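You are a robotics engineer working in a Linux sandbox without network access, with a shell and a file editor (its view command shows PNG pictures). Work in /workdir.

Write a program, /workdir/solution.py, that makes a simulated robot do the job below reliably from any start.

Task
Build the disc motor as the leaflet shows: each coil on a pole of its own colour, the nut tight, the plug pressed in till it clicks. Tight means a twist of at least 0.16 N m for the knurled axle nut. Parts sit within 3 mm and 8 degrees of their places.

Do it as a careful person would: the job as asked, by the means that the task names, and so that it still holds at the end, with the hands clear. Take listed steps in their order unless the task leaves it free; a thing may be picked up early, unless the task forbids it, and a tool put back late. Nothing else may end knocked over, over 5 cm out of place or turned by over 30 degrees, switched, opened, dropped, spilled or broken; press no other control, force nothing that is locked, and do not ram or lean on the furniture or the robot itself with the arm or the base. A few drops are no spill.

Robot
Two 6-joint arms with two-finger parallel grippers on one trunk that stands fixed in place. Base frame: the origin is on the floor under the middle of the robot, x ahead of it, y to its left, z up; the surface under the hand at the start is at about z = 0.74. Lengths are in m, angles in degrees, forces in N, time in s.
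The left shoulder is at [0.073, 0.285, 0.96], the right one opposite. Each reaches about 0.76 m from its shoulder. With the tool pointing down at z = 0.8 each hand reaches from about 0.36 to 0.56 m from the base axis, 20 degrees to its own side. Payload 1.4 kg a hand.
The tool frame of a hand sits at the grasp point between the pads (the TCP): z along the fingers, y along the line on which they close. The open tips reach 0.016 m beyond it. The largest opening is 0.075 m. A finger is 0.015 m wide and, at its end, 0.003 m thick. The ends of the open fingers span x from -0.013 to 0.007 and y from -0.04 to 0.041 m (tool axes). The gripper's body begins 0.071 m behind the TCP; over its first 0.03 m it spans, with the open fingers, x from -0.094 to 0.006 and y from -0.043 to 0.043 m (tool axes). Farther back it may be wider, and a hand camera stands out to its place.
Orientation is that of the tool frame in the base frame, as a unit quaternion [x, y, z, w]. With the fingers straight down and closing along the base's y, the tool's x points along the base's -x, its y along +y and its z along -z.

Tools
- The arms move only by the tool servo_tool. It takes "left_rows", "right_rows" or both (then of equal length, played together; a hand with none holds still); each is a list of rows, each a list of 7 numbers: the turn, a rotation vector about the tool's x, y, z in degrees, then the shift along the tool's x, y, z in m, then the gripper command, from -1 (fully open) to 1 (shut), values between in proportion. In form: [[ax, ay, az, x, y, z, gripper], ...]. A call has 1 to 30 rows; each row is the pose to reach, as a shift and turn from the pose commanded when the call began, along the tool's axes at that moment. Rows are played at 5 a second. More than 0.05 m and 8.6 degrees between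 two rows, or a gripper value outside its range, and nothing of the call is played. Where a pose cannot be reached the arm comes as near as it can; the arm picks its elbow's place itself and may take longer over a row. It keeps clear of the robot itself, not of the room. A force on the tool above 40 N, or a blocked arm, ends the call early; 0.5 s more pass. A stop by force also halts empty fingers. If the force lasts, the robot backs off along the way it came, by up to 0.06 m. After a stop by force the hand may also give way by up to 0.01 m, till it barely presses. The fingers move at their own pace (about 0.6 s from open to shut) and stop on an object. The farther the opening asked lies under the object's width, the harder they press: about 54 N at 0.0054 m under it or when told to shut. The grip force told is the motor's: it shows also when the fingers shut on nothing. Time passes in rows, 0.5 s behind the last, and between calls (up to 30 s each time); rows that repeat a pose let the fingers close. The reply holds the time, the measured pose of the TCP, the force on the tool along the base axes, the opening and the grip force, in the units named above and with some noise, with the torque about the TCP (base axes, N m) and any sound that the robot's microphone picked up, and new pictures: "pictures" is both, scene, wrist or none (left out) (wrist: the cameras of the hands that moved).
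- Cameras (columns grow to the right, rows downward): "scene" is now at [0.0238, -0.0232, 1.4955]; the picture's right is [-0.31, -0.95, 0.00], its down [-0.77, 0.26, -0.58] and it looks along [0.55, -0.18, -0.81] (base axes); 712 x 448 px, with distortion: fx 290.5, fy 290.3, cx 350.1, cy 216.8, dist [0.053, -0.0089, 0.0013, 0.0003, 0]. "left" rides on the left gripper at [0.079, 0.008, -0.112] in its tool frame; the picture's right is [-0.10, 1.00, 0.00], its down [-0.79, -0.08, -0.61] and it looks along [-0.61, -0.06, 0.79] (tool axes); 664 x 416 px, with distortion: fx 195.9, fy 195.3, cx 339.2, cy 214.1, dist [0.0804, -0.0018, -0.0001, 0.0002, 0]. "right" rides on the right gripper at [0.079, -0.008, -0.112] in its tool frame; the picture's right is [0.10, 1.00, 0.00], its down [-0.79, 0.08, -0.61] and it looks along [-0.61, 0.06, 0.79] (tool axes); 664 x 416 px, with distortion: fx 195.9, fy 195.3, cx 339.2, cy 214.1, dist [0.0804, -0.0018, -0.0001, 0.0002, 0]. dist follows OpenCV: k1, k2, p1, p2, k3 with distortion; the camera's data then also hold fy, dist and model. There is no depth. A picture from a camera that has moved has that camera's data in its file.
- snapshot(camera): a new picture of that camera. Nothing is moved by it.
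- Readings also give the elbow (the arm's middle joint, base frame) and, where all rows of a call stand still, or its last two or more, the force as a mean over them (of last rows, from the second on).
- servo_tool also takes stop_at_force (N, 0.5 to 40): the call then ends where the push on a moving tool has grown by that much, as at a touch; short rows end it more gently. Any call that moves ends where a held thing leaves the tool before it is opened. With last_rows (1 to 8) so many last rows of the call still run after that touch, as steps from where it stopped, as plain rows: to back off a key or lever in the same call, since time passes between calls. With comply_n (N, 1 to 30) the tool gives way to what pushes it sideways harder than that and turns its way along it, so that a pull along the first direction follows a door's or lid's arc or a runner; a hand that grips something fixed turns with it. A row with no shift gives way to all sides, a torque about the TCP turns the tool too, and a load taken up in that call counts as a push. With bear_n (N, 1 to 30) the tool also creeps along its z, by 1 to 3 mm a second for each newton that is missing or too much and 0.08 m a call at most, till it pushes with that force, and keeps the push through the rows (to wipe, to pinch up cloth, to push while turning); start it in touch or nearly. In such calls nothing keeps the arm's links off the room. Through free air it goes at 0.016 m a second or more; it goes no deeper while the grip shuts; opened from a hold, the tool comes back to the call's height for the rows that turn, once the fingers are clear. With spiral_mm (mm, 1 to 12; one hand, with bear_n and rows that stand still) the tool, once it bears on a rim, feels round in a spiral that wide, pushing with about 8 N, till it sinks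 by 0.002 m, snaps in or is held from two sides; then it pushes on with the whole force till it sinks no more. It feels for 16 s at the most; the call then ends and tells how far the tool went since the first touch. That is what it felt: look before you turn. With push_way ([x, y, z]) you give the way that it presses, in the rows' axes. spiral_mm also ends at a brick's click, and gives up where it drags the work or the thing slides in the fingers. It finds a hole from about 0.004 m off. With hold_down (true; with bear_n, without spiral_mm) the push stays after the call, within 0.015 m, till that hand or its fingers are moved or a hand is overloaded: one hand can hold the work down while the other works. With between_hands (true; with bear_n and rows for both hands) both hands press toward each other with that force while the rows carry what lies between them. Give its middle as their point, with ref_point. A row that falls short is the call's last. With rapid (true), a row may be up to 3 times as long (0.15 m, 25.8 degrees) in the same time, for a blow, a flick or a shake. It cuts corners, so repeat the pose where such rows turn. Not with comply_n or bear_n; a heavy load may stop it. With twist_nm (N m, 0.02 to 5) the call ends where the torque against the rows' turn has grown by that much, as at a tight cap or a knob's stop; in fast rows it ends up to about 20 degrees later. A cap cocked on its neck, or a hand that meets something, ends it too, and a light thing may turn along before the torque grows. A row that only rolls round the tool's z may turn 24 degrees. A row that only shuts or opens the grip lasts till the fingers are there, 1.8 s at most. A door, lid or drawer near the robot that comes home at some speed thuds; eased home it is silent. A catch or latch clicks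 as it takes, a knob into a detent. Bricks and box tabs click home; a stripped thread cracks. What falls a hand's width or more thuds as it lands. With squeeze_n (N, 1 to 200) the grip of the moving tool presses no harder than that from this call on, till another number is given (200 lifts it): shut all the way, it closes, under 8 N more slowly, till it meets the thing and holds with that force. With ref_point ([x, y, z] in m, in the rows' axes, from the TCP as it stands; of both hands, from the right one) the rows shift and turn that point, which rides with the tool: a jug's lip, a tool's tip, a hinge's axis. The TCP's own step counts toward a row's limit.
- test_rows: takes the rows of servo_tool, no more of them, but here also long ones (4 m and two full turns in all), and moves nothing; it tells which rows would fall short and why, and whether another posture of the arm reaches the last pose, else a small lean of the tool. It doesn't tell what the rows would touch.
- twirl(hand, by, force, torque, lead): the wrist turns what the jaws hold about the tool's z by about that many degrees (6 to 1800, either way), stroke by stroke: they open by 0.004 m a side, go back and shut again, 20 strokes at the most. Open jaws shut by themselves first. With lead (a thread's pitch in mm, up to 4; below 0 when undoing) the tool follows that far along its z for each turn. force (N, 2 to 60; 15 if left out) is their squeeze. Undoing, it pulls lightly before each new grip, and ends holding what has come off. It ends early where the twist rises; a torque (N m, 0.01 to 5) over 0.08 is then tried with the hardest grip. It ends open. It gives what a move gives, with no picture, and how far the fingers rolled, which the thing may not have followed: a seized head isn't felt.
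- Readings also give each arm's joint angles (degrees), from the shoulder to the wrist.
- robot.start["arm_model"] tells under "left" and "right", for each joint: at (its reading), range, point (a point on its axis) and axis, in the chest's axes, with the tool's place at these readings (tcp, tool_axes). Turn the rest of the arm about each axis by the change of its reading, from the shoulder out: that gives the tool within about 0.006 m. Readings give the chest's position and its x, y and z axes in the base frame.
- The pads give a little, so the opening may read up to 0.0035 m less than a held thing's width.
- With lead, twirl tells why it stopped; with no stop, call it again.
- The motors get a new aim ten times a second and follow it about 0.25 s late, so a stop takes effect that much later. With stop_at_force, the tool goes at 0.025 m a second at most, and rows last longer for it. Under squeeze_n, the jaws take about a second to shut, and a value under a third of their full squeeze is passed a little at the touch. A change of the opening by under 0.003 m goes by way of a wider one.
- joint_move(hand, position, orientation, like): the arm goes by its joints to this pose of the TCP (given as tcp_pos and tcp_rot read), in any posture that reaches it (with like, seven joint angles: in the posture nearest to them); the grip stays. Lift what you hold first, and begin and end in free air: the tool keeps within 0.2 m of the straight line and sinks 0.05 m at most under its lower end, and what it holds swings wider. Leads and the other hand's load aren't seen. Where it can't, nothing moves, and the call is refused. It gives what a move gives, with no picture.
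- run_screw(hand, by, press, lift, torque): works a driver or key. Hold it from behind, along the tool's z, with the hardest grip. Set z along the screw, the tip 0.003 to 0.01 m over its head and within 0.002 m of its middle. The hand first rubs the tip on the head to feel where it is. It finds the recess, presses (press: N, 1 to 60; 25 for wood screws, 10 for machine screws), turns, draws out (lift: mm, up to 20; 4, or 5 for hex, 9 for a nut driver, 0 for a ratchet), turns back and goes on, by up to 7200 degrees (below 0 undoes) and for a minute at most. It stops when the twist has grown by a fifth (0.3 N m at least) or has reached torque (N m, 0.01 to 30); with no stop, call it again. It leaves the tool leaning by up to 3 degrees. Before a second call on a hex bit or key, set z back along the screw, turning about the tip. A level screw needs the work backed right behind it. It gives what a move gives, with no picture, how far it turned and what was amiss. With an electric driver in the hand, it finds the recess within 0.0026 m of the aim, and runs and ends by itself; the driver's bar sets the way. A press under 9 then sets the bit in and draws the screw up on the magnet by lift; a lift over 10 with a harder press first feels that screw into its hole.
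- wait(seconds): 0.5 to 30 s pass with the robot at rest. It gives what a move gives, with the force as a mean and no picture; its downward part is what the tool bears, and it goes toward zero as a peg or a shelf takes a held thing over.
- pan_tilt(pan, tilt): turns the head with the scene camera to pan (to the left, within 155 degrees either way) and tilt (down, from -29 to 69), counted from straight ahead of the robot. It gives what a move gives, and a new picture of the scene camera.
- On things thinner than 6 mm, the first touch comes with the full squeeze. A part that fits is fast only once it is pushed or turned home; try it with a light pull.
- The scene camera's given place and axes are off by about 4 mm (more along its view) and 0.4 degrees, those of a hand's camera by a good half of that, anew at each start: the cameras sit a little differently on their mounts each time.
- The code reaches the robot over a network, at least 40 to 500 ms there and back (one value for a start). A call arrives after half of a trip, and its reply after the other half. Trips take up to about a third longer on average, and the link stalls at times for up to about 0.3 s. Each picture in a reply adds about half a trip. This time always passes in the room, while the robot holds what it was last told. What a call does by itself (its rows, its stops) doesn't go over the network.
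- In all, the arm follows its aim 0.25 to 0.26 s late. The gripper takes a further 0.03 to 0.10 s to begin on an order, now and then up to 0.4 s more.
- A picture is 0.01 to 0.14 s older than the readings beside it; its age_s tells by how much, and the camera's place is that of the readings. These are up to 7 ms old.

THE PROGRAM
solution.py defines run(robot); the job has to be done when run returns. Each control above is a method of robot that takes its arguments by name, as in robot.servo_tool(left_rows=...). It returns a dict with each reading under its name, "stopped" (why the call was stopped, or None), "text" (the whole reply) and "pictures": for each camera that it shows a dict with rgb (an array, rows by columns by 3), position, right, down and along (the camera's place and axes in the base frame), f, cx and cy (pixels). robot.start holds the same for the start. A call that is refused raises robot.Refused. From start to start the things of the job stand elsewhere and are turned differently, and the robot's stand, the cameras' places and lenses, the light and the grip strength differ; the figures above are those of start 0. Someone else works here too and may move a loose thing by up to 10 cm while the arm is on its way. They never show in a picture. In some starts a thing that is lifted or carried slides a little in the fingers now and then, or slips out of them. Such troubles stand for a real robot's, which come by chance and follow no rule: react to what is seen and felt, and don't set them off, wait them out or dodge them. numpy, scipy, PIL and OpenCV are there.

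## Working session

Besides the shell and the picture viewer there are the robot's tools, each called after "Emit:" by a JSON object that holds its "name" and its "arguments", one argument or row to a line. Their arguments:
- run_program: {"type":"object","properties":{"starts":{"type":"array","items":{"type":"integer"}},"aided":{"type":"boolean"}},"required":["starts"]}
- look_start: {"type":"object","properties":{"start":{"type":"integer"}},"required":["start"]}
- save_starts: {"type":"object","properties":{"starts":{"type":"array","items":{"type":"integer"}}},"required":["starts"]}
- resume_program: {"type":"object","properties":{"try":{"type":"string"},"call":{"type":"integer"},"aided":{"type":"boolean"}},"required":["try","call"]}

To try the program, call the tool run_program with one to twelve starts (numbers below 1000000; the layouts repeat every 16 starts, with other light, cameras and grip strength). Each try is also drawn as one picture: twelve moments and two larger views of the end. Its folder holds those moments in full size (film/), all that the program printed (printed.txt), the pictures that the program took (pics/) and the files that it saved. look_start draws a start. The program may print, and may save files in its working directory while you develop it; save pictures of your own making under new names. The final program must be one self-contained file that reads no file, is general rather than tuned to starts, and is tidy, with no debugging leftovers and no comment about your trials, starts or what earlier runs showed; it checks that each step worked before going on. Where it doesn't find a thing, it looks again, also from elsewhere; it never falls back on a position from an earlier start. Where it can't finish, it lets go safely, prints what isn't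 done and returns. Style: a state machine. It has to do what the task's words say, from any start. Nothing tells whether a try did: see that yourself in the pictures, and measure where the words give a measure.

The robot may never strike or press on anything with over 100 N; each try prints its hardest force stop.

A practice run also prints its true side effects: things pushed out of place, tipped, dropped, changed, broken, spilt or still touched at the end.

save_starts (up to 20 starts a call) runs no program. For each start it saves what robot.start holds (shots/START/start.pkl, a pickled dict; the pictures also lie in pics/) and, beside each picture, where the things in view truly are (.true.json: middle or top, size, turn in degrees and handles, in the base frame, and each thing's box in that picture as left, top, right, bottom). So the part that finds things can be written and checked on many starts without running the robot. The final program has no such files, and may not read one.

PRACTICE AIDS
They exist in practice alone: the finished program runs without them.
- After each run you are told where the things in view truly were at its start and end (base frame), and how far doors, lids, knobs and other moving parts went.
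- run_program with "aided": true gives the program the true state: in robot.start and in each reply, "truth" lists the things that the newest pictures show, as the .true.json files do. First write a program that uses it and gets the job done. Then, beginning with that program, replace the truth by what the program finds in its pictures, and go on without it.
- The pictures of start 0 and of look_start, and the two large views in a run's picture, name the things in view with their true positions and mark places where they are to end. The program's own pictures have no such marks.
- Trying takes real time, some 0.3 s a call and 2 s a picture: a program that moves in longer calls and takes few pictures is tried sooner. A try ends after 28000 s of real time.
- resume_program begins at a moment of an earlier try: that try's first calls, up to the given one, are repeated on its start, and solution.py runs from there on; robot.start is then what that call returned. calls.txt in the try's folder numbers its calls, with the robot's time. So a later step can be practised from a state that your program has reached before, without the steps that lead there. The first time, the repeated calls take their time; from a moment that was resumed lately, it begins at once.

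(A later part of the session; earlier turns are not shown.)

```bash
cd /workdir && cat src/f_arm.py; cat mk; cat tail.py; cat hooks.py
```

```text
# ---------------------------------------------------------------- the hand and the arm

WIDEST = 0.075
ANCHOR = np.array([0.0, 0.0, 9 * MM])  # the point between the pads that is put on a part's axis
# Sections of a finger in millimetres: z, the x of its back edge, and its thickness. Its front is at FRONT.
FINGER = np.array([[15.5, -5, 2.5], [8, -11, 3.7], [-6, -21, 6], [-14, -27, 8], [-34, -45, 16.5], [-50, -68, 23],
                   [-66, -80, 24]])
FRONT = 6.9


def camera_mount(hand):
    side = 1 if hand == "left" else -1
    axes = np.array([[-0.0975 * side, 0.9952, 0], [-0.7872, -0.0768 * side, -0.612], [-0.609, -0.0597 * side, 0.791]])
    return frame(np.array([79.5, 7.7 * side, -111.8]) * MM, Rotation.from_matrix(axes.T).as_matrix())


def finger_outline(opening):
    """The edges by which the fingers show where their camera truly sits."""
    shape, half = Shape(), opening / 2 / MM
    for side in (-1, 1):
        for a, b, outward, count in (((FRONT, 2.5, 13.5), (FRONT, 5.38, -1.6), (0, side, 0), 10),
                                     ((FRONT, 7.0, -11.6), (FRONT, 22.1, -47.6), (0, side, 0), 20),
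                                     ((-9.1, 0, 10.4), (-22.1, -0.16, -7.6), (0, -side, 0), 8),
                                     ((-28.1, 0.23, -15.6), (-45.1, 1.44, -33.6), (0, -side, 0), 12),
                                     ((FRONT, 0.5, 14.4), (FRONT, 1.5, 14.4), (0, 0, 1), 3)):
            shape.line(*[(x, side * (half + y), z) for x, y, z in (a, b)], outward, DARK, count)
    shape.line((FRONT, half - 30, -66.3), (FRONT, half - 15, -66.3), (0, 0, 1), DARK, 10)
    return shape


def hand_cover(opening):
    """Corners of convex pieces that cover the hand in its own camera's picture."""
    half, pieces = opening / 2 / MM, []
    for side, sections in product((-1, 1), zip(FINGER, FINGER[1:])):
        pieces.append([(x, side * (half + y), z) for z, back, thick in sections
                       for x, y in ((FRONT, 0), (FRONT, thick), (back, 0))])
    pieces.append(list(product((FRONT, -30), (-half - 25, half + 25), (-66, -80))))
    pieces.append(list(product((FRONT + 2, -94), (-58, 58), (-74, -105))))
    pieces.append(list(product((0, -80), (-45, 45), (-100, -150))))
    return [np.array(piece, float) * MM for piece in pieces]


@lru_cache
def hand_points(opening):
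    """Points on the hand in its tool frame, and for each how much room it needs beyond that."""
    half, rows = opening / 2 / MM, []
    for z in (15.5, 12, 8, 3, -3, -9, -16, -23, -30, -37, -44, -51, -58, -66):
        back, thick = (np.interp(-z, -FINGER[:, 0], FINGER[:, k]) for k in (1, 2))
        section = [(FRONT, 0), (FRONT, thick), (back, 0), (back, 0.5 * thick), ((FRONT + back) / 2, 0.8 * thick)]
        section += [(FRONT, thick / 2)] if thick > 9 else []
        rows += [(x, side * (half + y), z, min(3, (15.5 - z) / 25)) for side in (-1, 1) for x, y in section]
    wide = max(45, half + 24)
    rows += [(x, y, z, 3) for y in np.linspace(-wide, wide, 11)
             for x, z in ((FRONT, -66), (FRONT, -84), (FRONT, -101), (-20, -71), (-94, -68), (-94, -101))]
    rows += [(x, 0, z, 12) for x, z in ((5, -118), (22, -122), (39, -124), (56, -124))]
    rows += [(85, y, -120, 20) for y in (-8, 8)]
    rows += [(-44, 0, z, 36) for z in (-120, -150, -180, -215, -250)]
    rows = np.array(rows) * MM
    return rows[:, :3], rows[:, 3]


class Misreading:
    """How far the tool truly is from its reading: a Gaussian process, taught by pictures of the motor."""

    BACKLASH = 0.11 * DEG
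    SMOOTH = np.square([1.2 * MM] * 3 + [0.25 * DEG] * 3)
    PASSING = np.square([0.7 * MM] * 3 + [0.1 * DEG] * 3)

    def __init__(self, linkage):
        self.linkage = linkage
        self.samples, self.errors, self.noises = [], [], []
        self.weights, self.gain = np.zeros(0), np.zeros((0, 0))

    def sample(self, reading, lag, odometer):
        """The causes of an error at this reading, each as the twist that one standard deviation of it gives."""
        joints = self.linkage.backward(reading)
        here = self.linkage.forward(joints)
        axes = np.column_stack([twist_between(here, pose) for pose in self.linkage.forward(joints + 1e-5 * np.eye(6))]) / 1e-5
        out = reading[:3, 3] - self.linkage.base
        load = (norm(out[:2]) - 0.5) / 0.2
        causes = [axes * 1.4 * DEG, axes[:, 1:4] * load * 0.2 * DEG, axes[:, :1] * lag * 0.4,
                  carry(out) * [0.01, 0.01, 0.004, 0.4 * DEG, 0.4 * DEG, 0.8 * DEG],
                  np.kron(np.eye(2), reading[:3, :3]) * ([1 * MM] * 3 + [0.25 * DEG] * 3),
                  np.r_[out - unit(out) * 0.55, 0, 0, 0][:, None] * 0.012]
        return np.hstack(causes), joints, odometer, -axes[:, 0] * lag

    def kernel(self, a, b):
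        smooth = np.exp(-0.5 * np.sum(((a[1] - b[1]) / [0.35, 0.35, 0.6, 0.7, 0.7, 0.9]) ** 2))
        return a[0] @ b[0].T + np.diag(self.SMOOTH * smooth + self.PASSING * np.exp(-abs(a[2] - b[2]) / 0.5))

    def links(self, sample):
        return np.hstack([np.zeros((6, 0))] + [self.kernel(sample, other) for other in self.samples])

    def twist(self, sample):
        return sample[3] + self.links(sample) @ self.weights

    def doubt(self, sample):
        links = self.links(sample)
        return self.kernel(sample, sample) - links @ self.gain @ links.T

    def learn(self, sample, twist, noise):
        self.samples = self.samples[:3] + self.samples[3:][-40:] + [sample]
        self.errors = self.errors[:3] + self.errors[3:][-40:] + [twist - sample[3]]
        self.noises = self.noises[:3] + self.noises[3:][-40:] + [noise]
        self.gain = np.linalg.inv(np.vstack([self.links(each) for each in self.samples]) + block_diag(*self.noises))
        self.weights = self.gain @ np.concatenate(self.errors)

    def joint_errors(self):
        """The share of the error that acts like fixed offsets of the joints and of the arm's base."""
        if not self.samples:
            return np.zeros(6), np.zeros(3)
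        causes = np.vstack([sample[0] for sample in self.samples]).T @ self.weights
        return causes[:6] * 1.4 * DEG, causes[10:13] * [0.01, 0.01, 0.004]


class Arm:
    """One arm. Poses given to it and told by it are true ones; only aims are in terms of its readings."""

    def __init__(self, robot, hand):
        self.robot, self.hand, self.side = robot, hand, 1 if hand == "left" else -1
        self.linkage = Linkage(robot.start, hand)
        self.misreading = Misreading(self.linkage)
        self.mount, self.mount_known = camera_mount(hand), False
        self.reading = self.read(robot.start)
        self.command = self.reading
        self.lag = self.odometer = 0.0
        self.opening, self.width = WIDEST, robot.start[hand + "_grip_width"]
        self.parked = False

    def read(self, reply):
        return frame(reply[self.hand + "_tcp_pos"], Rotation.from_quat(reply[self.hand + "_tcp_rot"]).as_matrix())

    def sample(self):
        return self.misreading.sample(self.reading, self.lag, self.odometer)

    @property
    def pose(self):
        return nudged(self.reading, self.misreading.twist(self.sample()))

    def aim_for(self, pose):
        """The reading at which the tool will truly have this pose."""
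        start, aim = self.linkage.backward(self.reading), pose
        for _ in range(3):
            change = self.linkage.backward(aim) - start
            lag = np.clip(self.lag + change[0], -Misreading.BACKLASH, Misreading.BACKLASH)
            twist = self.misreading.twist(self.misreading.sample(aim, lag, self.odometer + norm(change)))
            aim = nudged(pose, -twist)
        return aim

    def joints(self, poses):
        """Roughly the joint readings for these true poses; the bend is below zero where they are out of reach."""
        offsets, shift = self.misreading.joint_errors()
        joints = self.linkage.backward(frame(-shift) @ poses)
        joints[..., 2] = np.minimum(joints[..., 2] - offsets[2], joints[..., 2])
        return joints - offsets * [1, 1, 0, 1, 1, 1]

    def poses(self, joints):
        offsets, shift = self.misreading.joint_errors()
        return frame(shift) @ self.linkage.forward(joints + offsets)

    def note(self, reply, aims=()):
        """Take in a reply, following the play of the yaw joint along the aims that led there."""
        reading = self.read(reply)
        steps = np.diff(self.linkage.backward(np.array([self.reading, *aims[:-2:3], reading])), axis=0)
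        for step in steps:
            self.lag = float(np.clip(self.lag + step[0], -Misreading.BACKLASH, Misreading.BACKLASH))
        self.odometer += float(np.linalg.norm(steps, axis=1).sum())
        self.reading, self.width = reading, reply[self.hand + "_grip_width"]
        self.force, self.torque = (np.array(reply[self.hand + name]) for name in ("_contact_force", "_torque"))

    def play(self, aims, openings=None, **options):
        """Move through these aims, one a row. Gives the last reply; a stop ends it."""
        openings = [self.opening] * len(aims) if openings is None else openings
        self.parked = False
        for first in range(0, len(aims), 30):
            batch, back = aims[first:first + 30], inverse(self.command)
            rows = [[*(turn_vector((back @ aim)[:3, :3]) / DEG).tolist(), *(back @ aim)[:3, 3].tolist(),
                     float(np.clip(1 - 2 * opening / WIDEST, -1, 1))] for aim, opening in zip(batch, openings[first:])]
            reply = self.robot.servo_tool(**{self.hand + "_rows": rows}, **options)
            self.note(reply, batch)
            self.command, self.opening = batch[-1], openings[first + len(batch) - 1]
            if reply["stopped"]:
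                self.command = self.reading
                break
        return reply

    def sweep(self, stops, speed=0.2):
        """Go through these joint readings, easing in and out. False if the arm was stopped."""
        self.command = self.reading
        stops = [self.linkage.backward(self.reading), *stops]
        joints = np.vstack([stops[:1]] + [np.linspace(a, b, 41)[1:] for a, b in zip(stops, stops[1:])])
        steps = np.array([twist_between(a, b) for a, b in pairwise(self.linkage.forward(joints))])
        length = np.maximum(np.linalg.norm(steps[:, :3], axis=1), np.linalg.norm(steps[:, 3:], axis=1) * 0.3)
        length = np.r_[0, np.cumsum(length + 1e-9)]
        count = int(np.ceil(length[-1] / (speed / 5))) + 3
        pace = np.minimum(np.minimum(np.arange(1, count + 1), np.arange(count, 0, -1)) / 3 - 1 / 6, 1)
        marks = np.r_[np.cumsum(pace) / pace.sum(), 1] * length[-1]
        path = self.linkage.forward(np.column_stack([np.interp(marks, length, column) for column in joints.T]))
        return not self.play(list(path))["stopped"]

    def glide(self, aim, step=0.012, rest=1, **options):
        """Go straight from the commanded pose to this aim, by at most step a row."""
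        twist = twist_between(self.command, aim)
        count = int(np.ceil(max(norm(twist[:3]) / step, norm(twist[3:]) / (5 * DEG), 1)))
        shares = [*(np.arange(count) + 1) / count] + [1] * rest
        return self.play([nudged(self.command, twist * share) for share in shares], **options)

    def move(self, pose, step=0.012, **options):
        """Go straight to a pose from free air."""
        self.command = self.reading
        return self.glide(self.aim_for(pose), step, **options)

    def settle(self, pose, across=0.8 * MM, upright=1.5 * MM):
        """Creep up on a pose until the joints' friction leaves the hand within these distances of it."""
        for _ in range(4):
            miss = twist_between(self.pose, pose)
            if norm(miss[:2]) < across and abs(miss[2]) < upright and norm(miss[3:]) < 1 * DEG:
                return True
            self.move(nudged(pose, -0.15 * miss))
        return False

    def grip(self, opening, rows=3, **options):
        return self.play([self.command] * rows, [opening] * rows, **options)

    def look(self):
        """A picture from the hand, placed by the arm's readings and with the hand itself masked."""
        view = View(self.robot.snapshot(camera=self.hand)["pictures"][self.hand])
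        if not self.mount_known:
            self.find_mount(view)
        view.pose = self.mount
        for piece in hand_cover(self.width):
            view.blocked |= filled_hull(view.blocked.shape, view.project(piece))
        view.blocked = morph(view.blocked, cv2.MORPH_DILATE, 3 if self.mount_known else 8)
        view.pose = self.pose @ self.mount
        return view

    def find_mount(self, view):
        """Learn from the outline of the empty fingers how the camera sits on the hand."""
        view.pose, shape = self.mount, finger_outline(self.width)
        spread = carry(-view.eye) @ covariance(np.eye(3), [2.5 * MM] * 3 + [0.25 * DEG] * 3) @ carry(-view.eye).T
        fits = []
        for depth in (-4 * MM, 0, 4 * MM):
            pose = frame(self.mount[:3, 2] * depth)
            pose = frame(seek(view, shape, pose, 12, on_level=False)[0][:3] @ [FRONT * MM, 0, -0.02, 1] - [FRONT * MM, 0, -0.02])
            fits.append(fit_shape(view, shape, pose, spread, reaches=(6, 5, 4, 3, 2, 1.5, 1.5), prior=np.eye(4)))
        fit = max(fits, key=lambda each: each.support)
        if fit.support > 0.75:
            self.mount, self.mount_known = inverse(fit.pose) @ self.mount, True

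    @property
    def calibrated(self):
        return self.mount_known and len(self.misreading.samples) >= 3

    def sight(self, view, bench, others=()):
        """Correct the arm's idea of its pose, and the view's, by where the motor shows.

        Gives the stator's pose as this picture has it, or None. A jump that the arm cannot account for means
        that the motor has been moved.
        """
        sample, pose = self.sample(), self.pose
        onto = carry(bench.stator[:3, 3] - pose[:3, 3])
        doubt = 4 * onto @ self.misreading.doubt(sample) @ onto.T
        reach = np.sqrt(np.trace(doubt[:3, :3])) * view.focal[0] / norm(bench.stator[:3, 3] - view.eye)
        for pixels in (float(np.clip(reach, 5, 50)), 50.0):
            start, _ = seek(view, STATOR, bench.stator, pixels, bench.riders(bench.stator) + list(others), on_level=False)
            fit = Fit(start)
            for reaches in ((8, 6, 4, 3), (2, 1.5, 1.5)) if pixels > 12 else ((4, 3), (2, 1.5, 1.5)):
                fit = fit_shape(view, STATOR, fit.pose, doubt * max(1, pixels / reach) ** 2,
                                bench.riders(fit.pose) + list(others), reaches, bench.stator)
            if fit.support > 0.6:
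                break
        if fit.support < 0.6 or fit.count < 40:
            return None
        if self.calibrated and displacement(bench.stator, fit.pose) > 12 * MM:
            bench.stator = standing([*fit.pose[:2, 3], TABLE], azimuth_of(fit.pose[:3, 0]))
            return fit.pose
        noise = np.linalg.inv(fit.information + np.diag([1e2] * 6)) + covariance(np.eye(3), [0.3 * MM] * 3 + [0.1 * DEG] * 3)
        back = np.linalg.inv(onto)
        self.misreading.learn(sample, twist_between(self.reading, bench.stator @ inverse(fit.pose) @ pose), back @ noise @ back.T)
        view.pose = self.pose @ self.mount
        return self.pose @ inverse(pose) @ fit.pose
#!/bin/bash
# mk '{"stop":2}' builds the development program; mk final builds the final one
cd /workdir
if [ "$1" = final ]; then cat src/*.py > solution.py; else echo "${1:-{\}}" > cfg.json; cat src/*.py tail.py > solution.py; fi
python -m py_compile solution.py && wc -l solution.py


# ======================================================= development tail
import pickle, time, os, sys, json
np.set_printoptions(precision=1, suppress=True, linewidth=200)
CFG = json.load(open('/workdir/cfg.json'))
LOG = []
class Budget(BaseException): pass
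class Spy:
    def __init__(s, robot):
        s.r, s.start, s.Refused, s.calls, s.truth, s.time, s.last, s.own_ = robot, robot.start, robot.Refused, 0, {}, 0, None, 0
    def __getattr__(s, name):
        if name.startswith('__'): raise AttributeError(name)
        f = getattr(s.r, name)
        def call(**k):
            s.calls += 1
            s.own = getattr(s, 'own_', 0); s.own_ = s.own + 1
            if s.own > CFG.get('budget', 150): raise Budget()
            rep = f(**k); s.last = rep
            s.time = rep.get('time', s.time)
            if rep.get('truth'): s.truth = rep['truth']
            if rep.get('stopped'): say('   stop', name, rep['stopped'])
            snd = [l for l in rep['text'].splitlines() if 'sound' in l.lower() or 'heard' in l.lower()]
            if snd: say('   snd', snd)
            return rep
        return call
SPY = None
def say(*a):
    print('[%d %.0f]' % (SPY.calls, SPY.time), *a, file=OUT, flush=True)
def things():
    t = SPY.truth
    return t['things'] if isinstance(t, dict) and 'things' in t else t
def true_rel(job, pos, name):
    """true minus estimated place of a part, in mm, both relative to the stator"""
    T = things()
    if not T: return None
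    st = [t for t in T if 'stator' in t['name']]
    if st: job._st = st[0]
    if not hasattr(job, '_st'): return None
    S = job.bench.stator; yaw = azimuth_of(S[:3, 0]); ty = job._st['yaw'] * DEG
    ty = yaw + wrap(ty - yaw, np.pi)
    St = standing(np.r_[np.array(job._st['centre'][:2]) - .02 * level(ty)[:2], TABLE], ty)
    C = [apply(S @ inverse(St), t['centre']) - pos for t in T if name.split()[-1] in t['name']]
    if not C: return None
    d = min(C, key=norm); h = azimuth_of(job.arm.pose[:3, 2] - job.arm.pose[:3, 0] * 0.5)
    return (turn(-UP * h) @ d / MM)
def keep(tag, **k):
    for n, v in k.items():
        if isinstance(v, View): k[n] = (v.rgb.astype(np.uint8), v.pose.copy(), v.focal, v.centre, v.lens, np.packbits(v.blocked))
    pickle.dump((tag, SPY.calls, k), DUMP); DUMP.flush()
def hook(owner, name, after):
    f = owner[name] if isinstance(owner, dict) else getattr(owner, name)
    def g(*a, **k):
        r = f(*a, **k); after(r, *a, **k); return r
    g.__name__ = name
    if isinstance(owner, dict): owner[name] = g
    else: setattr(owner, name, g)
exec(open('/workdir/hooks.py').read())
def run(robot):
    global SPY, OUT, DUMP, JOB
    OUT, DUMP = open('log.txt', 'w'), open('dump.pkl', 'wb')
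    SPY = Spy(robot)
    if CFG.get('resume'):
        JOB = U(open(CFG['resume'], 'rb')).load(); SPY.calls = int(CFG['resume'].split('_')[-2])
        JOB.begin = getattr(JOB, CFG.get('state', 'survey'))
    else: JOB = Job(SPY)
    try: JOB.run()
    except Budget: say('BUDGET')
    say('END', [s[0].kind.name for s in JOB.steps])
NAMED = {**{'K' + k.name: k for k in KINDS}, 'S0': STATOR, 'S1': COIL_TRAY, 'S2': PARTS_TRAY}
class P(pickle.Pickler):
    def persistent_id(s, o):
        if isinstance(o, Spy): return 'spy'
        for n, v in NAMED.items():
            if o is v: return n
        if isinstance(o, type) and globals().get(o.__name__) is o: return 'C' + o.__name__
    def reducer_override(s, o):
        if globals().get(type(o).__name__) is type(o) and hasattr(o, '__dict__'):
            import copyreg
            return copyreg._reconstructor, (type(o), object, None), {k: v for k, v in o.__dict__.items() if k != 'begin'}
        return NotImplemented
class U(pickle.Unpickler):
    def persistent_load(s, n):
        return globals().get('SPY') if n == 'spy' else NAMED[n] if n in NAMED else globals()[n[1:]]
def save_state(job, name):
    ch, job.bench.chart = job.bench.chart, (job.bench.chart if name != 'survey' else None)
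    P(open('state_%d_%s.pkl' % (SPY.calls, name), 'wb')).dump(job); job.bench.chart = ch
def mm(v): return None if v is None else np.round(v, 1)
def wrap_state(name):
    f = getattr(Job, name)
    def g(job):
        if name in CFG.get('save', ['survey']): save_state(job, name)
        if name == 'survey' and len(job.bench.mounted) >= CFG.get('stop', 99): return None
        t = time.process_time(); say('==', name, job.kind.name if job.steps else '')
        try: return f(job)
        except Setback as e: say('!!', e); raise
    g.__name__ = name; setattr(Job, name, g)
for _n in 'begin survey calibrate choose inspect grasp carry align enter release verify recover set_down drag tighten press give_up finish'.split():
    if hasattr(Job, _n): wrap_state(_n)
FITS = []
hook(globals(), 'fit_shape', lambda r, *a, **k: FITS.append(r))
def _sight(r, arm, view, bench, others=(), **k):
    f = FITS[-1]; say('   sight', r is not None, 'sup %.2f n %d' % (f.support, f.count), 'corr', mm(twist_between(arm._before, arm.pose) / ([MM] * 3 + [DEG] * 3)))
    keep('sight', view=view, motor=[(k.name, s) for k, s in bench.mounted], stator=bench.stator if r is None else r, ok=r is not None,
         held=(JOB.kind.name, arm.pose @ JOB.held.pose) if JOB.held else None)
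    if JOB.held and r is not None and JOB.target is not None: say('   held true-est', mm(true_rel(JOB, apply(bench.stator @ inverse(r), JOB.carried()[:3, 3]), JOB.kind.name)),
                     'off target', mm((JOB.carried()[:3, 3] - (r @ JOB.target)[:3, 3]) / MM))
hook(Arm, 'sight', _sight)
def _look(r, arm): arm._before = arm.pose
hook(Arm, 'look', _look)
def _locate(r, view, kind, place, floor, *a, **k):
    say('   locate score %.2f' % r[1], 'moved', mm((r[0][:3, 3] - place) / MM), 'tilt %.0f' % (np.arccos(min(1, abs(r[0][2, 2]))) / DEG),
        'true-est', mm(true_rel(JOB, r[0][:3, 3], kind.name)))
    keep('locate', view=view, kind=kind.name, place=place, floor=floor, pose=r[0], score=r[1])
hook(globals(), 'locate', _locate)
def _hold(r, job, view):
    f = r; H = job.held.pose
    say('   hold w %.1f sup %.2f' % (job.arm.width / MM, f.support), 'at', mm(H[:3, 3] / MM), 'raw', mm(f.pose[:3, 3] / MM),
        'axis', mm(np.array([np.arctan2(-H[0, 2], -H[2, 2]), np.arcsin(H[1, 2])]) / DEG), 'raw', mm(np.array([np.arctan2(-f.pose[0, 2], -f.pose[2, 2]), np.arcsin(f.pose[1, 2])]) / DEG))
    keep('hold', view=view, kind=job.kind.name, mount=job.arm.mount, held=H, raw=f.pose)
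hook(Job, 'measure_hold', _hold)
def _plan(r, job, *a, **k):
    r = job.pick
    say('   plan', r.arm and r.arm.hand, 'cost %.1f' % r.cost, 'RELAY' if r.goal else '', r.arm and 'joints %s' % mm(r.arm.joints(r.tool) / DEG), r.arm and 'pitch %.0f' % (np.arccos(-r.tool[2, 2]) / DEG))
hook(Job, 'plan', _plan)
def _glide(r, arm, aim, *a, **k):
    who = sys._getframe(2).f_code.co_name
    if k or who in ('enter', 'lower', 'tighten', 'press'): say('   glide', who, k or '', 'lag', mm(twist_between(aim, arm.reading)[:3] / MM), 'F', mm(arm.force), 'w %.1f' % (arm.width / MM),
        'off', mm((JOB.carried()[:3, 3] - JOB.over_mouth(0)[:3, 3]) / MM) if JOB.held and JOB.motor is not None else '')
hook(Arm, 'glide', _glide)
def _seated(r, view, bench, stator, seat):
    say('   seated sup %.2f n %d' % (r.support, r.count), mm(((inverse(stator) @ r.pose)[:3, 3] - seat.pose[:3, 3]) / MM), 'true-seat', mm(true_rel(JOB, (bench.stator @ seat.pose)[:3, 3], seat.kind.name)))
    keep('seated', view=view, motor=[(k.name, s) for k, s in bench.mounted], stator=stator, held=(seat.kind.name, r.pose))
hook(globals(), 'seated', _seated)
```

```bash
cd /workdir && cat src/g_plan.py
```

```text
# ---------------------------------------------------------------- planning

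PLATFORM = np.array([-0.4, -0.42, 0.0, 0.17, 0.42, 0.895])
HOVER = 55 * MM  # from this far above a grasp the hand looks at the part
TIP_ROOM = 2.5 * MM
RELAY_COST = 2.5
PICK_PLAY, RELEASE_PLAY = 14 * MM, 7 * MM  # how much wider than a part the fingers stand


class Room:
    """What a hand must keep clear of. Heights over the bench and the trays count threefold: they are well known."""

    def __init__(self, bench, without=None):
        columns = [[*apply(pose, [x, y, top]), radius] for shape, pose in bench.motor() + bench.trays
                   for x, y, radius, _, top in shape.cylinders]
        for each in bench.sightings:
            if each is not without:
                height = 0.04 if each.radius > 0.03 else min(1.7 * each.radius, 0.032)
                columns.append([*each.position[:2], bench.floor(each.position) + height, each.radius + 2 * MM])
        self.columns = np.array(columns, np.float32)
        self.blocks = [(np.eye(4), PLATFORM, 1)]
        self.blocks += [(inverse(pose), box, 1) for shape, pose in bench.motor() for box in shape.boxes]
        self.blocks += [(inverse(pose), box, 3) for shape, pose in bench.trays for box in shape.boxes]
        self.walls = bench.walls

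    def gaps(self, points, pads=0.0):
        """How far each point, grown by its pad, is from the nearest thing."""
        gaps = 3 * (points[..., 2] - TABLE - pads)
        for wall in self.walls:
            gaps = np.minimum(gaps, wall.distance(points) - pads - 4 * MM)
        for back, box, weight in self.blocks:
            x, y, z = np.moveaxis(apply(back, points), -1, 0)
            beside = np.maximum(np.maximum(box[0] - x, x - box[3]), np.maximum(box[1] - y, y - box[4]))
            gaps = np.minimum(gaps, np.maximum(beside - pads, weight * (z - box[5] - pads)))
        low = points[..., 2] - pads < self.columns[:, 2].max() + 0.04
        if low.any():
            near = points[low].astype(np.float32)[:, None]
            beside = np.hypot(near[..., 0] - self.columns[:, 0], near[..., 1] - self.columns[:, 1]) - self.columns[:, 3]
            nearest = np.maximum(beside, near[..., 2] - self.columns[:, 2]).min(1)
            gaps[low] = np.minimum(gaps[low], nearest - np.broadcast_to(pads, low.shape)[low])
        return np.minimum(gaps, 0.04)

    def clearance(self, poses, body):
        """The least gap round a body of points and pads, at each of these poses."""
        points, pads = body
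        chunks = [poses[first:first + 64] for first in range(0, len(poses), 64)]
        return np.concatenate([np.zeros(0)] + [
            self.gaps(points @ chunk[:, :3, :3].transpose(0, 2, 1) + chunk[:, None, :3, 3], pads).min(1)
            for chunk in chunks])


def laden(opening, kind, held):
    """The hand's points and pads together with those of the part in it."""
    around = np.array([level(angle) for angle in np.linspace(0, 2 * np.pi, 24, endpoint=False)])
    rings = [around * kind.radius * share + UP * kind.height * end for share in (0.5, 1) for end in (-0.5, 0.5)]
    points, pads = hand_points(opening)
    return np.vstack([points, apply(held, np.vstack(rings))]), np.r_[pads, np.zeros(4 * len(around))]


def raised(poses, shifts):
    poses = poses.copy()
    poses[..., :3, 3] += shifts
    return poses


def way_out(poses):
    """The way nearest to upward in which open fingers slide off a part."""
    closing = poses[..., :3, 1]
    return unit(UP - closing * closing[..., 2:])


def strain(arm, poses):
    """How awkward these poses are for the arm; infinite where it cannot take them."""
    joints = arm.joints(poses)
    slack = arm.linkage.slack(joints)
    cost = (np.square(np.maximum(45 * DEG - joints[..., 2], 0) / (15 * DEG)) + np.maximum(15 * DEG - slack, 0) / (10 * DEG)
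            + 0.4 * np.square(joints[..., 4:] / (60 * DEG)).sum(-1))
    return np.where((slack > 4 * DEG) & (joints[..., 2] > 10 * DEG), cost, np.inf)


def effort(arm, room, poses, opening, rise, extra=0.0):
    """The cost of working at these poses, coming from and leaving by rise; infinite where that cannot be done."""
    cost = np.maximum(strain(arm, poses), strain(arm, raised(poses, rise))) + extra
    able = np.isfinite(cost)
    clearance = room.clearance(poses[able], hand_points(opening))
    cost[able] += np.where(clearance > 0.5 * MM, 6 * MM / (np.abs(clearance) + 1 * MM), np.inf)
    return cost


def spins(kind):
    """The turns about its axis that leave a part as it was."""
    return np.array([standing((0, 0, 0), yaw) for yaw in np.arange(0, 360, 10 if kind.round else 180) * DEG])


class Grasp:
    """A way to hold a part: the tool's pose in the part's frame, and the width between the pads."""

    def __init__(self, rotation, height, span, cost):
        self.tool, self.span, self.cost = frame(UP * height - rotation @ ANCHOR, rotation), span, cost


def side_grasps(kind):
    return [Grasp(attitude(quarter * np.pi / 2, pitch * DEG), kind.grip, span, abs(pitch - 10) / 40)
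            for quarter, span in enumerate(kind.spans) for pitch in range(-60, 91, 5)]


def end_grasps(kind):
    return [Grasp(attitude(0, np.pi / 2) @ turn(UP * np.pi / 2), 0, kind.height, 1)]


class Pick:
    """How an arm takes a part: its grasp, the tool's pose, and the part's pose turned to suit the grasp."""

    def __init__(self, cost=np.inf, arm=None, grasp=None, tool=None, part=None):
        self.cost, self.arm, self.grasp, self.tool, self.part = cost, arm, grasp, tool, part
        self.goal = None

    @property
    def hover(self):
        return shifted(self.tool, way_out(self.tool) * HOVER)


def picks(arm, room, kind, pose, grasps, cants=(0,)):
    """The best pick of a resting part with each of these grasps; a cant leans the pads against its sides."""
    floor = pose[2, 3] - kind.depth(pose[:3, 2]) - (4 * MM if kind is BEARING and pose[2, 3] > TABLE + 0.018 else 0)
    if kind.round:
        pose = pose @ standing((0, 0, 0), azimuth_of(-pose[2, :3]))
    ways = pose @ spins(kind)
    if kind.reversible:
        ways = np.concatenate([ways, ways @ frame(rotation=turn(X_AXIS * np.pi))])
    leans = np.array([frame(UP * kind.grip, turn(X_AXIS * cant)) @ frame(-UP * kind.grip) for cant in cants])
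    ways = (ways[:, None] @ leans).reshape(-1, 4, 4)
    extra = np.resize(np.abs(cants) / (6 * DEG), len(ways))
    found = []
    for grasp in grasps:
        tools, opening = ways @ grasp.tool, grasp.span + PICK_PLAY
        tips = hand_points(opening)[0][:10]
        out = way_out(tools)
        lift = np.maximum(floor + TIP_ROOM - (tools[:, 2, :3] @ tips.T + tools[:, 2, 3:]).min(1), 0)
        tools = raised(tools, out * lift[:, None])
        usable = (lift < 4.5 * MM) & (out[:, 2] > 0.8)
        cost = effort(arm, room, tools, opening, out * HOVER, np.where(usable, extra + lift / (3 * MM), np.inf))
        best = cost.argmin()
        found.append(Pick(cost[best] + grasp.cost, arm, grasp, tools[best], ways[best]))
    return found


class Goal:
    """The poses at which a part may be let go, what each costs, and from how far above it is brought there.

    seats names for each pose the seat on the motor that it serves; on the bench there is none.
    """

    def __init__(self, poses, costs, rises, seats=None):
        self.poses, self.costs, self.rises, self.seats = np.array(poses), np.array(costs), np.array(rises), seats

    def best(self, arm, room, tool, span):
        """The cost and the index of the best pose for a hand whose pose in the part's frame is tool."""
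        cost = effort(arm, room, self.poses @ tool, span + RELEASE_PLAY, UP * self.rises[:, None], self.costs)
        return float(cost.min()), int(cost.argmin())


class Seat:
    """A place on the motor, in millimetres: where the part's foot ends, the top of what it goes over or into,
    and how far short of its end it may be let go to slide home."""

    def __init__(self, kind, at, foot, mouth, slides=0.0):
        self.kind = kind
        self.pose = frame(np.r_[at, foot] * MM + UP * kind.height / 2)
        self.travel, self.slides = (mouth - foot) * MM, slides * MM
        self.headroom = (AXLE_TOP + 15 - foot) * MM


def motor_goal(stator, seats):
    rows = [(stator @ shifted(seat.pose, UP * short) @ spin, short / (12 * MM), seat.headroom - short, seat)
            for seat in seats for short in np.unique([0, seat.slides / 2, seat.slides]) for spin in spins(seat.kind)]
    return Goal(*zip(*rows))


def upright_goal(kind, spot, yaw=0.0):
    """Standing on the bench; a round part that is let go leaning a little rights itself."""
    leans = (0, -10, 10, -20, 20) if kind.round and kind is not ROTOR else (0,)
    rows = []
    for spin, lean in product(spins(kind), leans):
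        rotation = turn(UP * yaw) @ spin[:3, :3] @ turn(Y_AXIS * lean * DEG)
        rows.append((frame(spot + UP * kind.depth(rotation[:, 2]), rotation), abs(lean) / 6, 0.04))
    return Goal(*zip(*rows))


def lying_goal(kind, spot, azimuth):
    """Lying on the bench with its axis along this azimuth."""
    poses = [frame(spot + UP * kind.radius, turn(UP * (azimuth + flip)) @ turn(Y_AXIS * np.pi / 2)) @ spin
             for flip in (0, np.pi) for spin in spins(kind)]
    return Goal(poses, np.zeros(len(poses)), np.full(len(poses), 0.04))


def best_move(options, goal, room):
    """Of these picks, the one that brings the part to the goal most easily."""
    best = Pick()
    for pick in sorted(options, key=lambda each: each.cost):
        if pick.cost < best.cost:
            cost = pick.cost + goal.best(pick.arm, room, pick.grasp.tool, pick.grasp.span)[0]
            if cost < best.cost:
                best = Pick(cost, pick.arm, pick.grasp, pick.tool, pick.part)
                best.goal = goal
    return best


def free_spots(bench, room, kind, arms):
    """Free places on the bench, the handiest for all of these arms first."""
    chart = bench.chart
    mat = morph(chart.bench, cv2.MORPH_ERODE, int((kind.radius + 0.04) / Chart.CELL))
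    spots = chart.place(np.argwhere(mat[::5, ::5]) * 5)
    around = np.array([level(angle) * share for angle in np.arange(12) * np.pi / 6 for share in (0.3, 0.65, 1)])
    gaps = room.gaps(spots[:, None] + around * (kind.radius + 5 * MM) + UP * 9 * MM).min(1)
    cost = sum(np.square((np.linalg.norm((spots - arm.linkage.base)[:, :2], axis=1) - 0.42) / 0.1) for arm in arms)
    cost = cost + (0.027 - gaps) / 0.004
    chosen = []
    for spot in spots[gaps > 0.012][cost[gaps > 0.012].argsort()]:
        if len(chosen) < 10 and all(norm(spot - other) > 0.05 for other in chosen):
            chosen.append(spot)
    return chosen


def best_direct(bench, room, arms, seats, pose, cants=(0,)):
    """The picks of a part that rests in this pose, and the best of them for bringing it straight to the motor."""
    kind = seats[0].kind
    options = [pick for arm in arms for pick in picks(arm, room, kind, pose, side_grasps(kind), cants)
               if np.isfinite(pick.cost)]
    return options, best_move(options, motor_goal(bench.stator, seats), room)


def best_relay(bench, room, arms, seats, options):
    """The best of these picks for standing the part on the bench, at a place from which it can go on to the motor."""
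    kind, best = seats[0].kind, Pick()
    serving = min(arms, key=lambda arm: norm(apply(bench.stator, seats[0].pose[:3, 3]) - arm.linkage.base))
    for carrier in {pick.arm for pick in options}:
        own, found = [pick for pick in options if pick.arm is carrier], 0
        for spot in free_spots(bench, room, kind, {carrier, serving}):
            for yaw in azimuth_of(spot - serving.linkage.base) + np.arange(1 if kind.round else 4) * np.pi / 4:
                move = best_move(own, upright_goal(kind, spot, yaw), room)
                if move.cost + RELAY_COST < best.cost:
                    move.cost += RELAY_COST + best_direct(bench, room, arms, seats, standing(spot + UP * kind.height / 2, yaw))[1].cost
                    best, found = min(best, move, key=lambda each: each.cost), found + np.isfinite(move.cost)
            if found >= 3:
                break
    return best


def best_turn(bench, room, arms, kind, pose, options):
    """The best pick for laying a lying part nearer to its arm, and pointing at it."""
    best = Pick()
    for arm in arms:
        own = [pick for pick in options if pick.arm is arm] + picks(arm, room, kind, pose, end_grasps(kind))
        for spot in free_spots(bench, room, kind, [arm])[:4]:
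            move = best_move(own, lying_goal(kind, spot, azimuth_of(spot - arm.linkage.base)), room)
            best = min(best, move, key=lambda each: each.cost)
    return best


def plan(bench, room, arms, seats, pose):
    """How to take a part that rests in this pose; the pick has a goal where it cannot go straight to the motor."""
    kind, best = seats[0].kind, Pick()
    for cants in ((0,), np.array([-24, -16, -8, 8, 16, 24]) * DEG):
        options, direct = best_direct(bench, room, arms, seats, pose, cants)
        direct.goal = None
        best = min(best, direct, key=lambda each: each.cost)
        if best.cost > RELAY_COST + 4:
            best = min(best, best_relay(bench, room, arms, seats, options), key=lambda each: each.cost)
        if not best.arm and kind.round and abs(pose[2, 2]) < 0.5:
            best = best_turn(bench, room, arms, kind, pose, options)
        if best.cost < 12:
            break
    return best


def viewpoints(arm, room, target, distance, headings=(0, -30, 30)):
    """For each heading off the arm's own, the handiest pose from which its camera sees the target between open fingers."""
    found, outward = [], azimuth_of(target - arm.linkage.base)
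    sightline = np.array([-np.sin(15 * DEG), 0, np.cos(15 * DEG)])
    for heading in headings:
        rows = [(attitude(outward + heading * DEG, pitch * DEG), far) for pitch in range(-20, 60, 5)
                for far in distance + np.arange(4) * 0.04]
        poses = np.array([frame(target - axes @ (arm.mount[:3, 3] + sightline * far), axes) for axes, far in rows])
        cost = strain(arm, poses) + [(far - distance) / 0.04 - axes[2, 0] * np.sign(-axes[2, 0]) for axes, far in rows]
        cost[room.clearance(poses, hand_points(WIDEST)) < 0.025] = np.inf
        if np.isfinite(cost.min()):
            found.append(poses[cost.argmin()])
    return found


def tucked(yaw):
    return np.array([yaw, -15 * DEG, 95 * DEG, 60 * DEG, 0, 0])


def parking(arm):
    return np.array([120 * arm.side, 8, 82, 75, 0, 0]) * DEG


def route(arm, room, goal, body):
    """Joint stops that bring a body of points clear of everything to a goal pose, or None."""
    def climb(pose, height):
        steps = np.linspace(0, max(height - pose[2, 3], 0), 5)
        return list(arm.joints(np.array([shifted(pose, UP * step) for step in steps])))

    start, best = arm.pose, (0.0, None)
    enough = min(0.02, 0.8 * room.clearance(np.array([start, goal]), body).min())
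    for through_tuck, height in product((False, True), TABLE + np.array([0, 0.12, 0.16, 0.2, 0.26])):
        first, last = climb(start, height), climb(goal, height)[::-1]
        stops = first + [tucked(first[-1][0]), tucked(last[0][0])] * through_tuck + last
        joints = np.vstack([np.linspace(a, b, 2 + int(norm(b - a) / (1.5 * DEG))) for a, b in pairwise(stops)])
        if arm.linkage.slack(joints).min() > 0:
            clearance = room.clearance(arm.poses(joints), body).min()
            if clearance >= enough:
                return stops[1:]
            best = max(best, (clearance, stops[1:]), key=lambda each: each[0])
    return best[1]
```

```bash
cd /workdir && cat src/d_models.py; cat src/a_geometry.py
```

```text
# ---------------------------------------------------------------- the things on the bench (sizes in millimetres)

CUES = {"red": RED, "yellow": YELLOW, "blue": BLUE}
POLE_COLOURS = ("blue", "red", "yellow") * 3
POLES = [47 * level((40 * k - 10) * DEG)[:2] for k in range(9)]
POLE_FOOT, POLE_TOP, SHOULDER, SHAFT_TOP, AXLE_TOP = 21.1, 47.2, 49.0, 94.5, 108.4
SOCKET, SOCKET_FOOT, SOCKET_TOP = (101.9, 0.0), 24.8, 34.1
TRAY_TOP, PEG_TOP = 10.0, 16.0
BEARING_PEGS = [(-64, -32), (-64, 32)]


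def stator_shape():
    """The motor's base: origin under the axle, x toward the socket."""
    shape = Shape()
    for at, colour in zip(POLES, POLE_COLOURS):
        shape.ring(4.75, POLE_TOP, CUES[colour], 12, at)
        shape.ring(15.1, POLE_FOOT, CUES[colour], 24, at)
        shape.cylinder(6.9, POLE_FOOT + 3, POLE_TOP - 1.5, at, ANY, 4)
    shape.box((-84, -84, 0), (124, 84, 12.8))
    shape.box((-81, -81, 0), (121, 81, 16))
    shape.rectangle((-84.9, -84.9), (124.9, 84.9), 12.85, DARK, 6, facing=-1)
    for at in product((-70, 70), repeat=2):
        shape.ring(4.9, 17.1, BRIGHT, 12, at)
        shape.ring(2, 17.1, DARK, 6, at)
    for half, height, cue, step, facing in (((17.8, 26), SOCKET_FOOT, DARK, 4, -1), ((17.6, 25.8), 16.1, DARK, 4, 1),
                                            ((8.65, 16.55), SOCKET_TOP, BRIGHT, 2, 0), ((4.1, 12.4), SOCKET_TOP, DARK, 2, 0)):
        shape.rectangle(np.subtract(SOCKET, half), np.add(SOCKET, half), height, cue, step, facing)
        shape.box((*np.subtract(SOCKET, half), 0), (*np.add(SOCKET, half), height))
    shape.cylinder(64, 0, POLE_FOOT - 0.1)
    shape.cylinder(8.9, POLE_FOOT, SHOULDER, cue=ANY)
    shape.ring(9, SHOULDER, BRIGHT, 20)
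    shape.cylinder(5.85, SHOULDER, SHAFT_TOP, cue=ANY, count=16)
    shape.cylinder(4.8, SHAFT_TOP, AXLE_TOP - 1, cue=ANY, count=6)
    shape.ring(3.9, AXLE_TOP, ANY, 16)
    return shape


def tray_shape(half, pegs, holder=None):
    """A flat tray with pegs (place, radius, top) and perhaps a holder for the plug."""
    shape = Shape()
    shape.rectangle(np.negative(half), half, TRAY_TOP, ANY, 6)
    shape.box((*np.negative(half), 0), (*half, TRAY_TOP))
    for at, radius, top in pegs:
        shape.cylinder(radius, TRAY_TOP, top, at)
        shape.ring(radius, TRAY_TOP, DARK, 12, at)
    if holder:
        shape.box((*np.subtract(holder, (8, 16)), TRAY_TOP), (*np.add(holder, (8, 16)), PEG_TOP))
    return shape


def coil_shape(cue):
    shape = Shape()
    shape.cylinder(13.06, -9.5, 9.5, cue=ANY, count=10)
    for end in (-1, 1):
        shape.cylinder(14, 9.5 * end, 12 * end)
        shape.ring(14, 11.8 * end, cue, 48)
        shape.ring(7.39, 12 * end, DARK, 28, facing=end)
        shape.ring(13.1, 3.3 * end, ANY, 24)
    return shape


def sleeve_shape(radius, bore, height, cue):
    shape = Shape()
    shape.cylinder(radius, -height / 2, height / 2, cue=cue, count=10)
    for end in (-1, 1):
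        shape.ring(radius, (height / 2 - 0.4) * end, cue, 40)
        shape.ring(bore, height / 2 * end, DARK, 28, facing=end)
    return shape


def bearing_shape():
    shape = Shape()
    shape.cylinder(15.7, -5, 5, cue=ANY, count=6)
    for end in (-1, 1):
        shape.ring(15.7, 4.5 * end, ANY, 48)
        shape.ring(13.35, 5 * end, DARK, 48, facing=end)
        shape.ring(9.0, 5 * end, BRIGHT, 36, facing=end)
        shape.ring(6.7, 5 * end, DARK, 24, facing=end)
    return shape


def rotor_shape():
    shape = Shape()
    shape.cylinder(63, -16.4, -10.8)
    shape.ring(63, -10.8, ANY, 90)
    shape.ring(63, -16.4, DARK, 90)
    shape.ring(26.8, -8.7, ANY, 48)
    shape.cylinder(19.5, -10.8, 18, cue=ANY, count=10)
    shape.ring(19, 18, ANY, 48)
    shape.ring(10, 18, DARK, 32)
    return shape


def nut_shape():
    shape = Shape()
    shape.cylinder(16, -2.1, 8, cue=RED)
    shape.cylinder(9, -8, -2.1)
    shape.ring(15.7, 8, RED, 48)
    shape.ring(16, -2.1, RED, 48)
    shape.ring(5, 8, DARK, 20, facing=1)
    return shape


def plug_shape():
    shape = Shape()
    shape.box((-7.75, -15.75, -6.1), (7.75, 15.75, 15))
    shape.box((-4.5, -12, -15), (4.5, 12, -6.1))
    shape.rectangle((-7.65, -15.65), (7.65, 15.65), 15, BRIGHT, 1.5)
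    shape.rectangle((-7.75, -15.75), (7.75, 15.75), -6.1, ANY, 1.5)
    for x, y in product((-1, 1), repeat=2):
        shape.line((7.6 * x, 15.6 * y, -6.1), (7.6 * x, 15.6 * y, 15), (x, y, 0), ANY, 10)
    for y in (-9.09, 0, 9.09):
        shape.ring(2.25, 15, YELLOW, 12, (0, y), facing=1)
    return shape


class Kind:
    """A kind of part. Its frame lies at its middle, z along its axis.

    spans are the widths that the fingers may close on, along its y and then its x; grip is the height
    above its middle at which they take it.
    """

    def __init__(self, name, tint, shape, radius, height, spans, grip, reversible=True):
        self.name, self.tint, self.shape, self.reversible = name, tint, shape, reversible
        self.radius, self.height, self.grip = radius * MM, height * MM, grip * MM
        self.spans = [span * MM for span in spans]
        self.round = len(spans) == 1

    def depth(self, axis):
        """How far it reaches below its middle when its axis points this way."""
        rise = min(abs(axis[2]), 1.0)
        return self.height / 2 * rise + (self.radius if self.round else self.spans[1] / 2) * np.sqrt(1 - rise ** 2)


COILS = {colour: Kind(colour + " coil", colour, coil_shape(cue), 14, 24, [28], 9) for colour, cue in CUES.items()}
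BEARING = Kind("bearing", "steel", bearing_shape(), 16, 10, [32], 3.5)
SPACER = Kind("spacer", "black", sleeve_shape(9.25, 6.7, 12, DARK), 9.25, 12, [18.5], 5.5)
ROTOR = Kind("rotor", "disc", rotor_shape(), 63, 36, [39], 11, reversible=False)
COLLAR = Kind("collar", "yellow", sleeve_shape(9.25, 7.0, 15, YELLOW), 9.25, 15, [18.5], 5.5)
NUT = Kind("nut", "red", nut_shape(), 16, 16, [32], 6.5, reversible=False)
PLUG = Kind("plug", "white", plug_shape(), 17.5, 30, [31.5, 15.5], 9, reversible=False)
KINDS = [*COILS.values(), BEARING, SPACER, ROTOR, COLLAR, NUT, PLUG]

STATOR = stator_shape()
COIL_TRAY = tray_shape((84, 84), [(at, 5.5, PEG_TOP) for at in product((-58, 0, 58), repeat=2)])
PARTS_TRAY = tray_shape((90.7, 59.5), [(at, radius, top) for at in BEARING_PEGS + [(0, -32), (0, 32), (64, -32)]
                                       for radius, top in ((8.3, PEG_TOP), (4.2, 20))], holder=(64, 32))
from collections import Counter
from copy import copy
from functools import lru_cache
from itertools import pairwise, product

import cv2
import numpy as np
from scipy.linalg import block_diag
from scipy.spatial.transform import Rotation

MM = 1e-3
DEG = np.pi / 180
X_AXIS, Y_AXIS, UP = np.eye(3)
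TABLE = 0.74


# ---------------------------------------------------------------- geometry

def turn(vector):
    """Rotation matrix of a rotation vector."""
    return cv2.Rodrigues(np.asarray(vector, float))[0]


def turn_vector(matrix):
    return Rotation.from_matrix(matrix).as_rotvec()


def frame(position=(0, 0, 0), rotation=None):
    pose = np.eye(4)
    pose[:3, 3] = position
    if rotation is not None:
        pose[:3, :3] = rotation
    return pose


def inverse(pose):
    return frame(-pose[:3, :3].T @ pose[:3, 3], pose[:3, :3].T)


def apply(pose, points):
    return np.asarray(points) @ pose[:3, :3].T + pose[:3, 3]


def shifted(pose, shift):
    return frame(pose[:3, 3] + shift, pose[:3, :3])


def nudged(pose, twist):
    """The pose shifted by twist[:3] and turned about its own origin by twist[3:], both in base axes."""
    return frame(pose[:3, 3] + twist[:3], turn(twist[3:]) @ pose[:3, :3])


def twist_between(start, end):
    return np.r_[end[:3, 3] - start[:3, 3], turn_vector(end[:3, :3] @ start[:3, :3].T)]


def displacement(start, end, lever=0.06):
    """How far points of a body this big lie apart between two poses."""
    return norm(twist_between(start, end) * np.repeat([1, lever], 3))


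def norm(vector):
    return float(np.linalg.norm(vector))


def unit(vector):
    return vector / np.maximum(np.linalg.norm(vector, axis=-1, keepdims=True), 1e-12)


def wrap(angle, period=2 * np.pi):
    return (angle + period / 2) % period - period / 2


def level(azimuth):
    return np.array([np.cos(azimuth), np.sin(azimuth), 0.0])


def azimuth_of(vector):
    return float(np.arctan2(vector[1], vector[0]))


def angle_between(a, b):
    return float(np.arctan2(norm(np.cross(a, b)), a @ b))


def swing(a, b):
    """The shortest rotation that takes direction a to direction b."""
    axis = np.cross(a, b)
    return turn(unit(axis) * angle_between(a, b))


def standing(position, yaw=0.0):
    return frame(position, turn(UP * yaw))


def attitude(heading, pitch, bank=0.0):
    """Tool axes with the fingers leaning by pitch toward the heading, the camera behind them."""
    return turn(UP * heading) @ turn(-Y_AXIS * pitch) @ turn(X_AXIS * bank) @ np.diag([-1.0, 1.0, -1.0])


def covariance(rotation, spreads):
    """Covariance of a twist in base axes, from its spreads along and about these axes."""
    axes = np.kron(np.eye(2), rotation)
    return axes @ np.diag(np.square(spreads)) @ axes.T


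def carry(offset):
    """Matrix that restates a twist about a point that lies at this offset."""
    matrix = np.eye(6)
    matrix[:3, 3:] = np.cross(np.eye(3), offset).T
    return matrix
```

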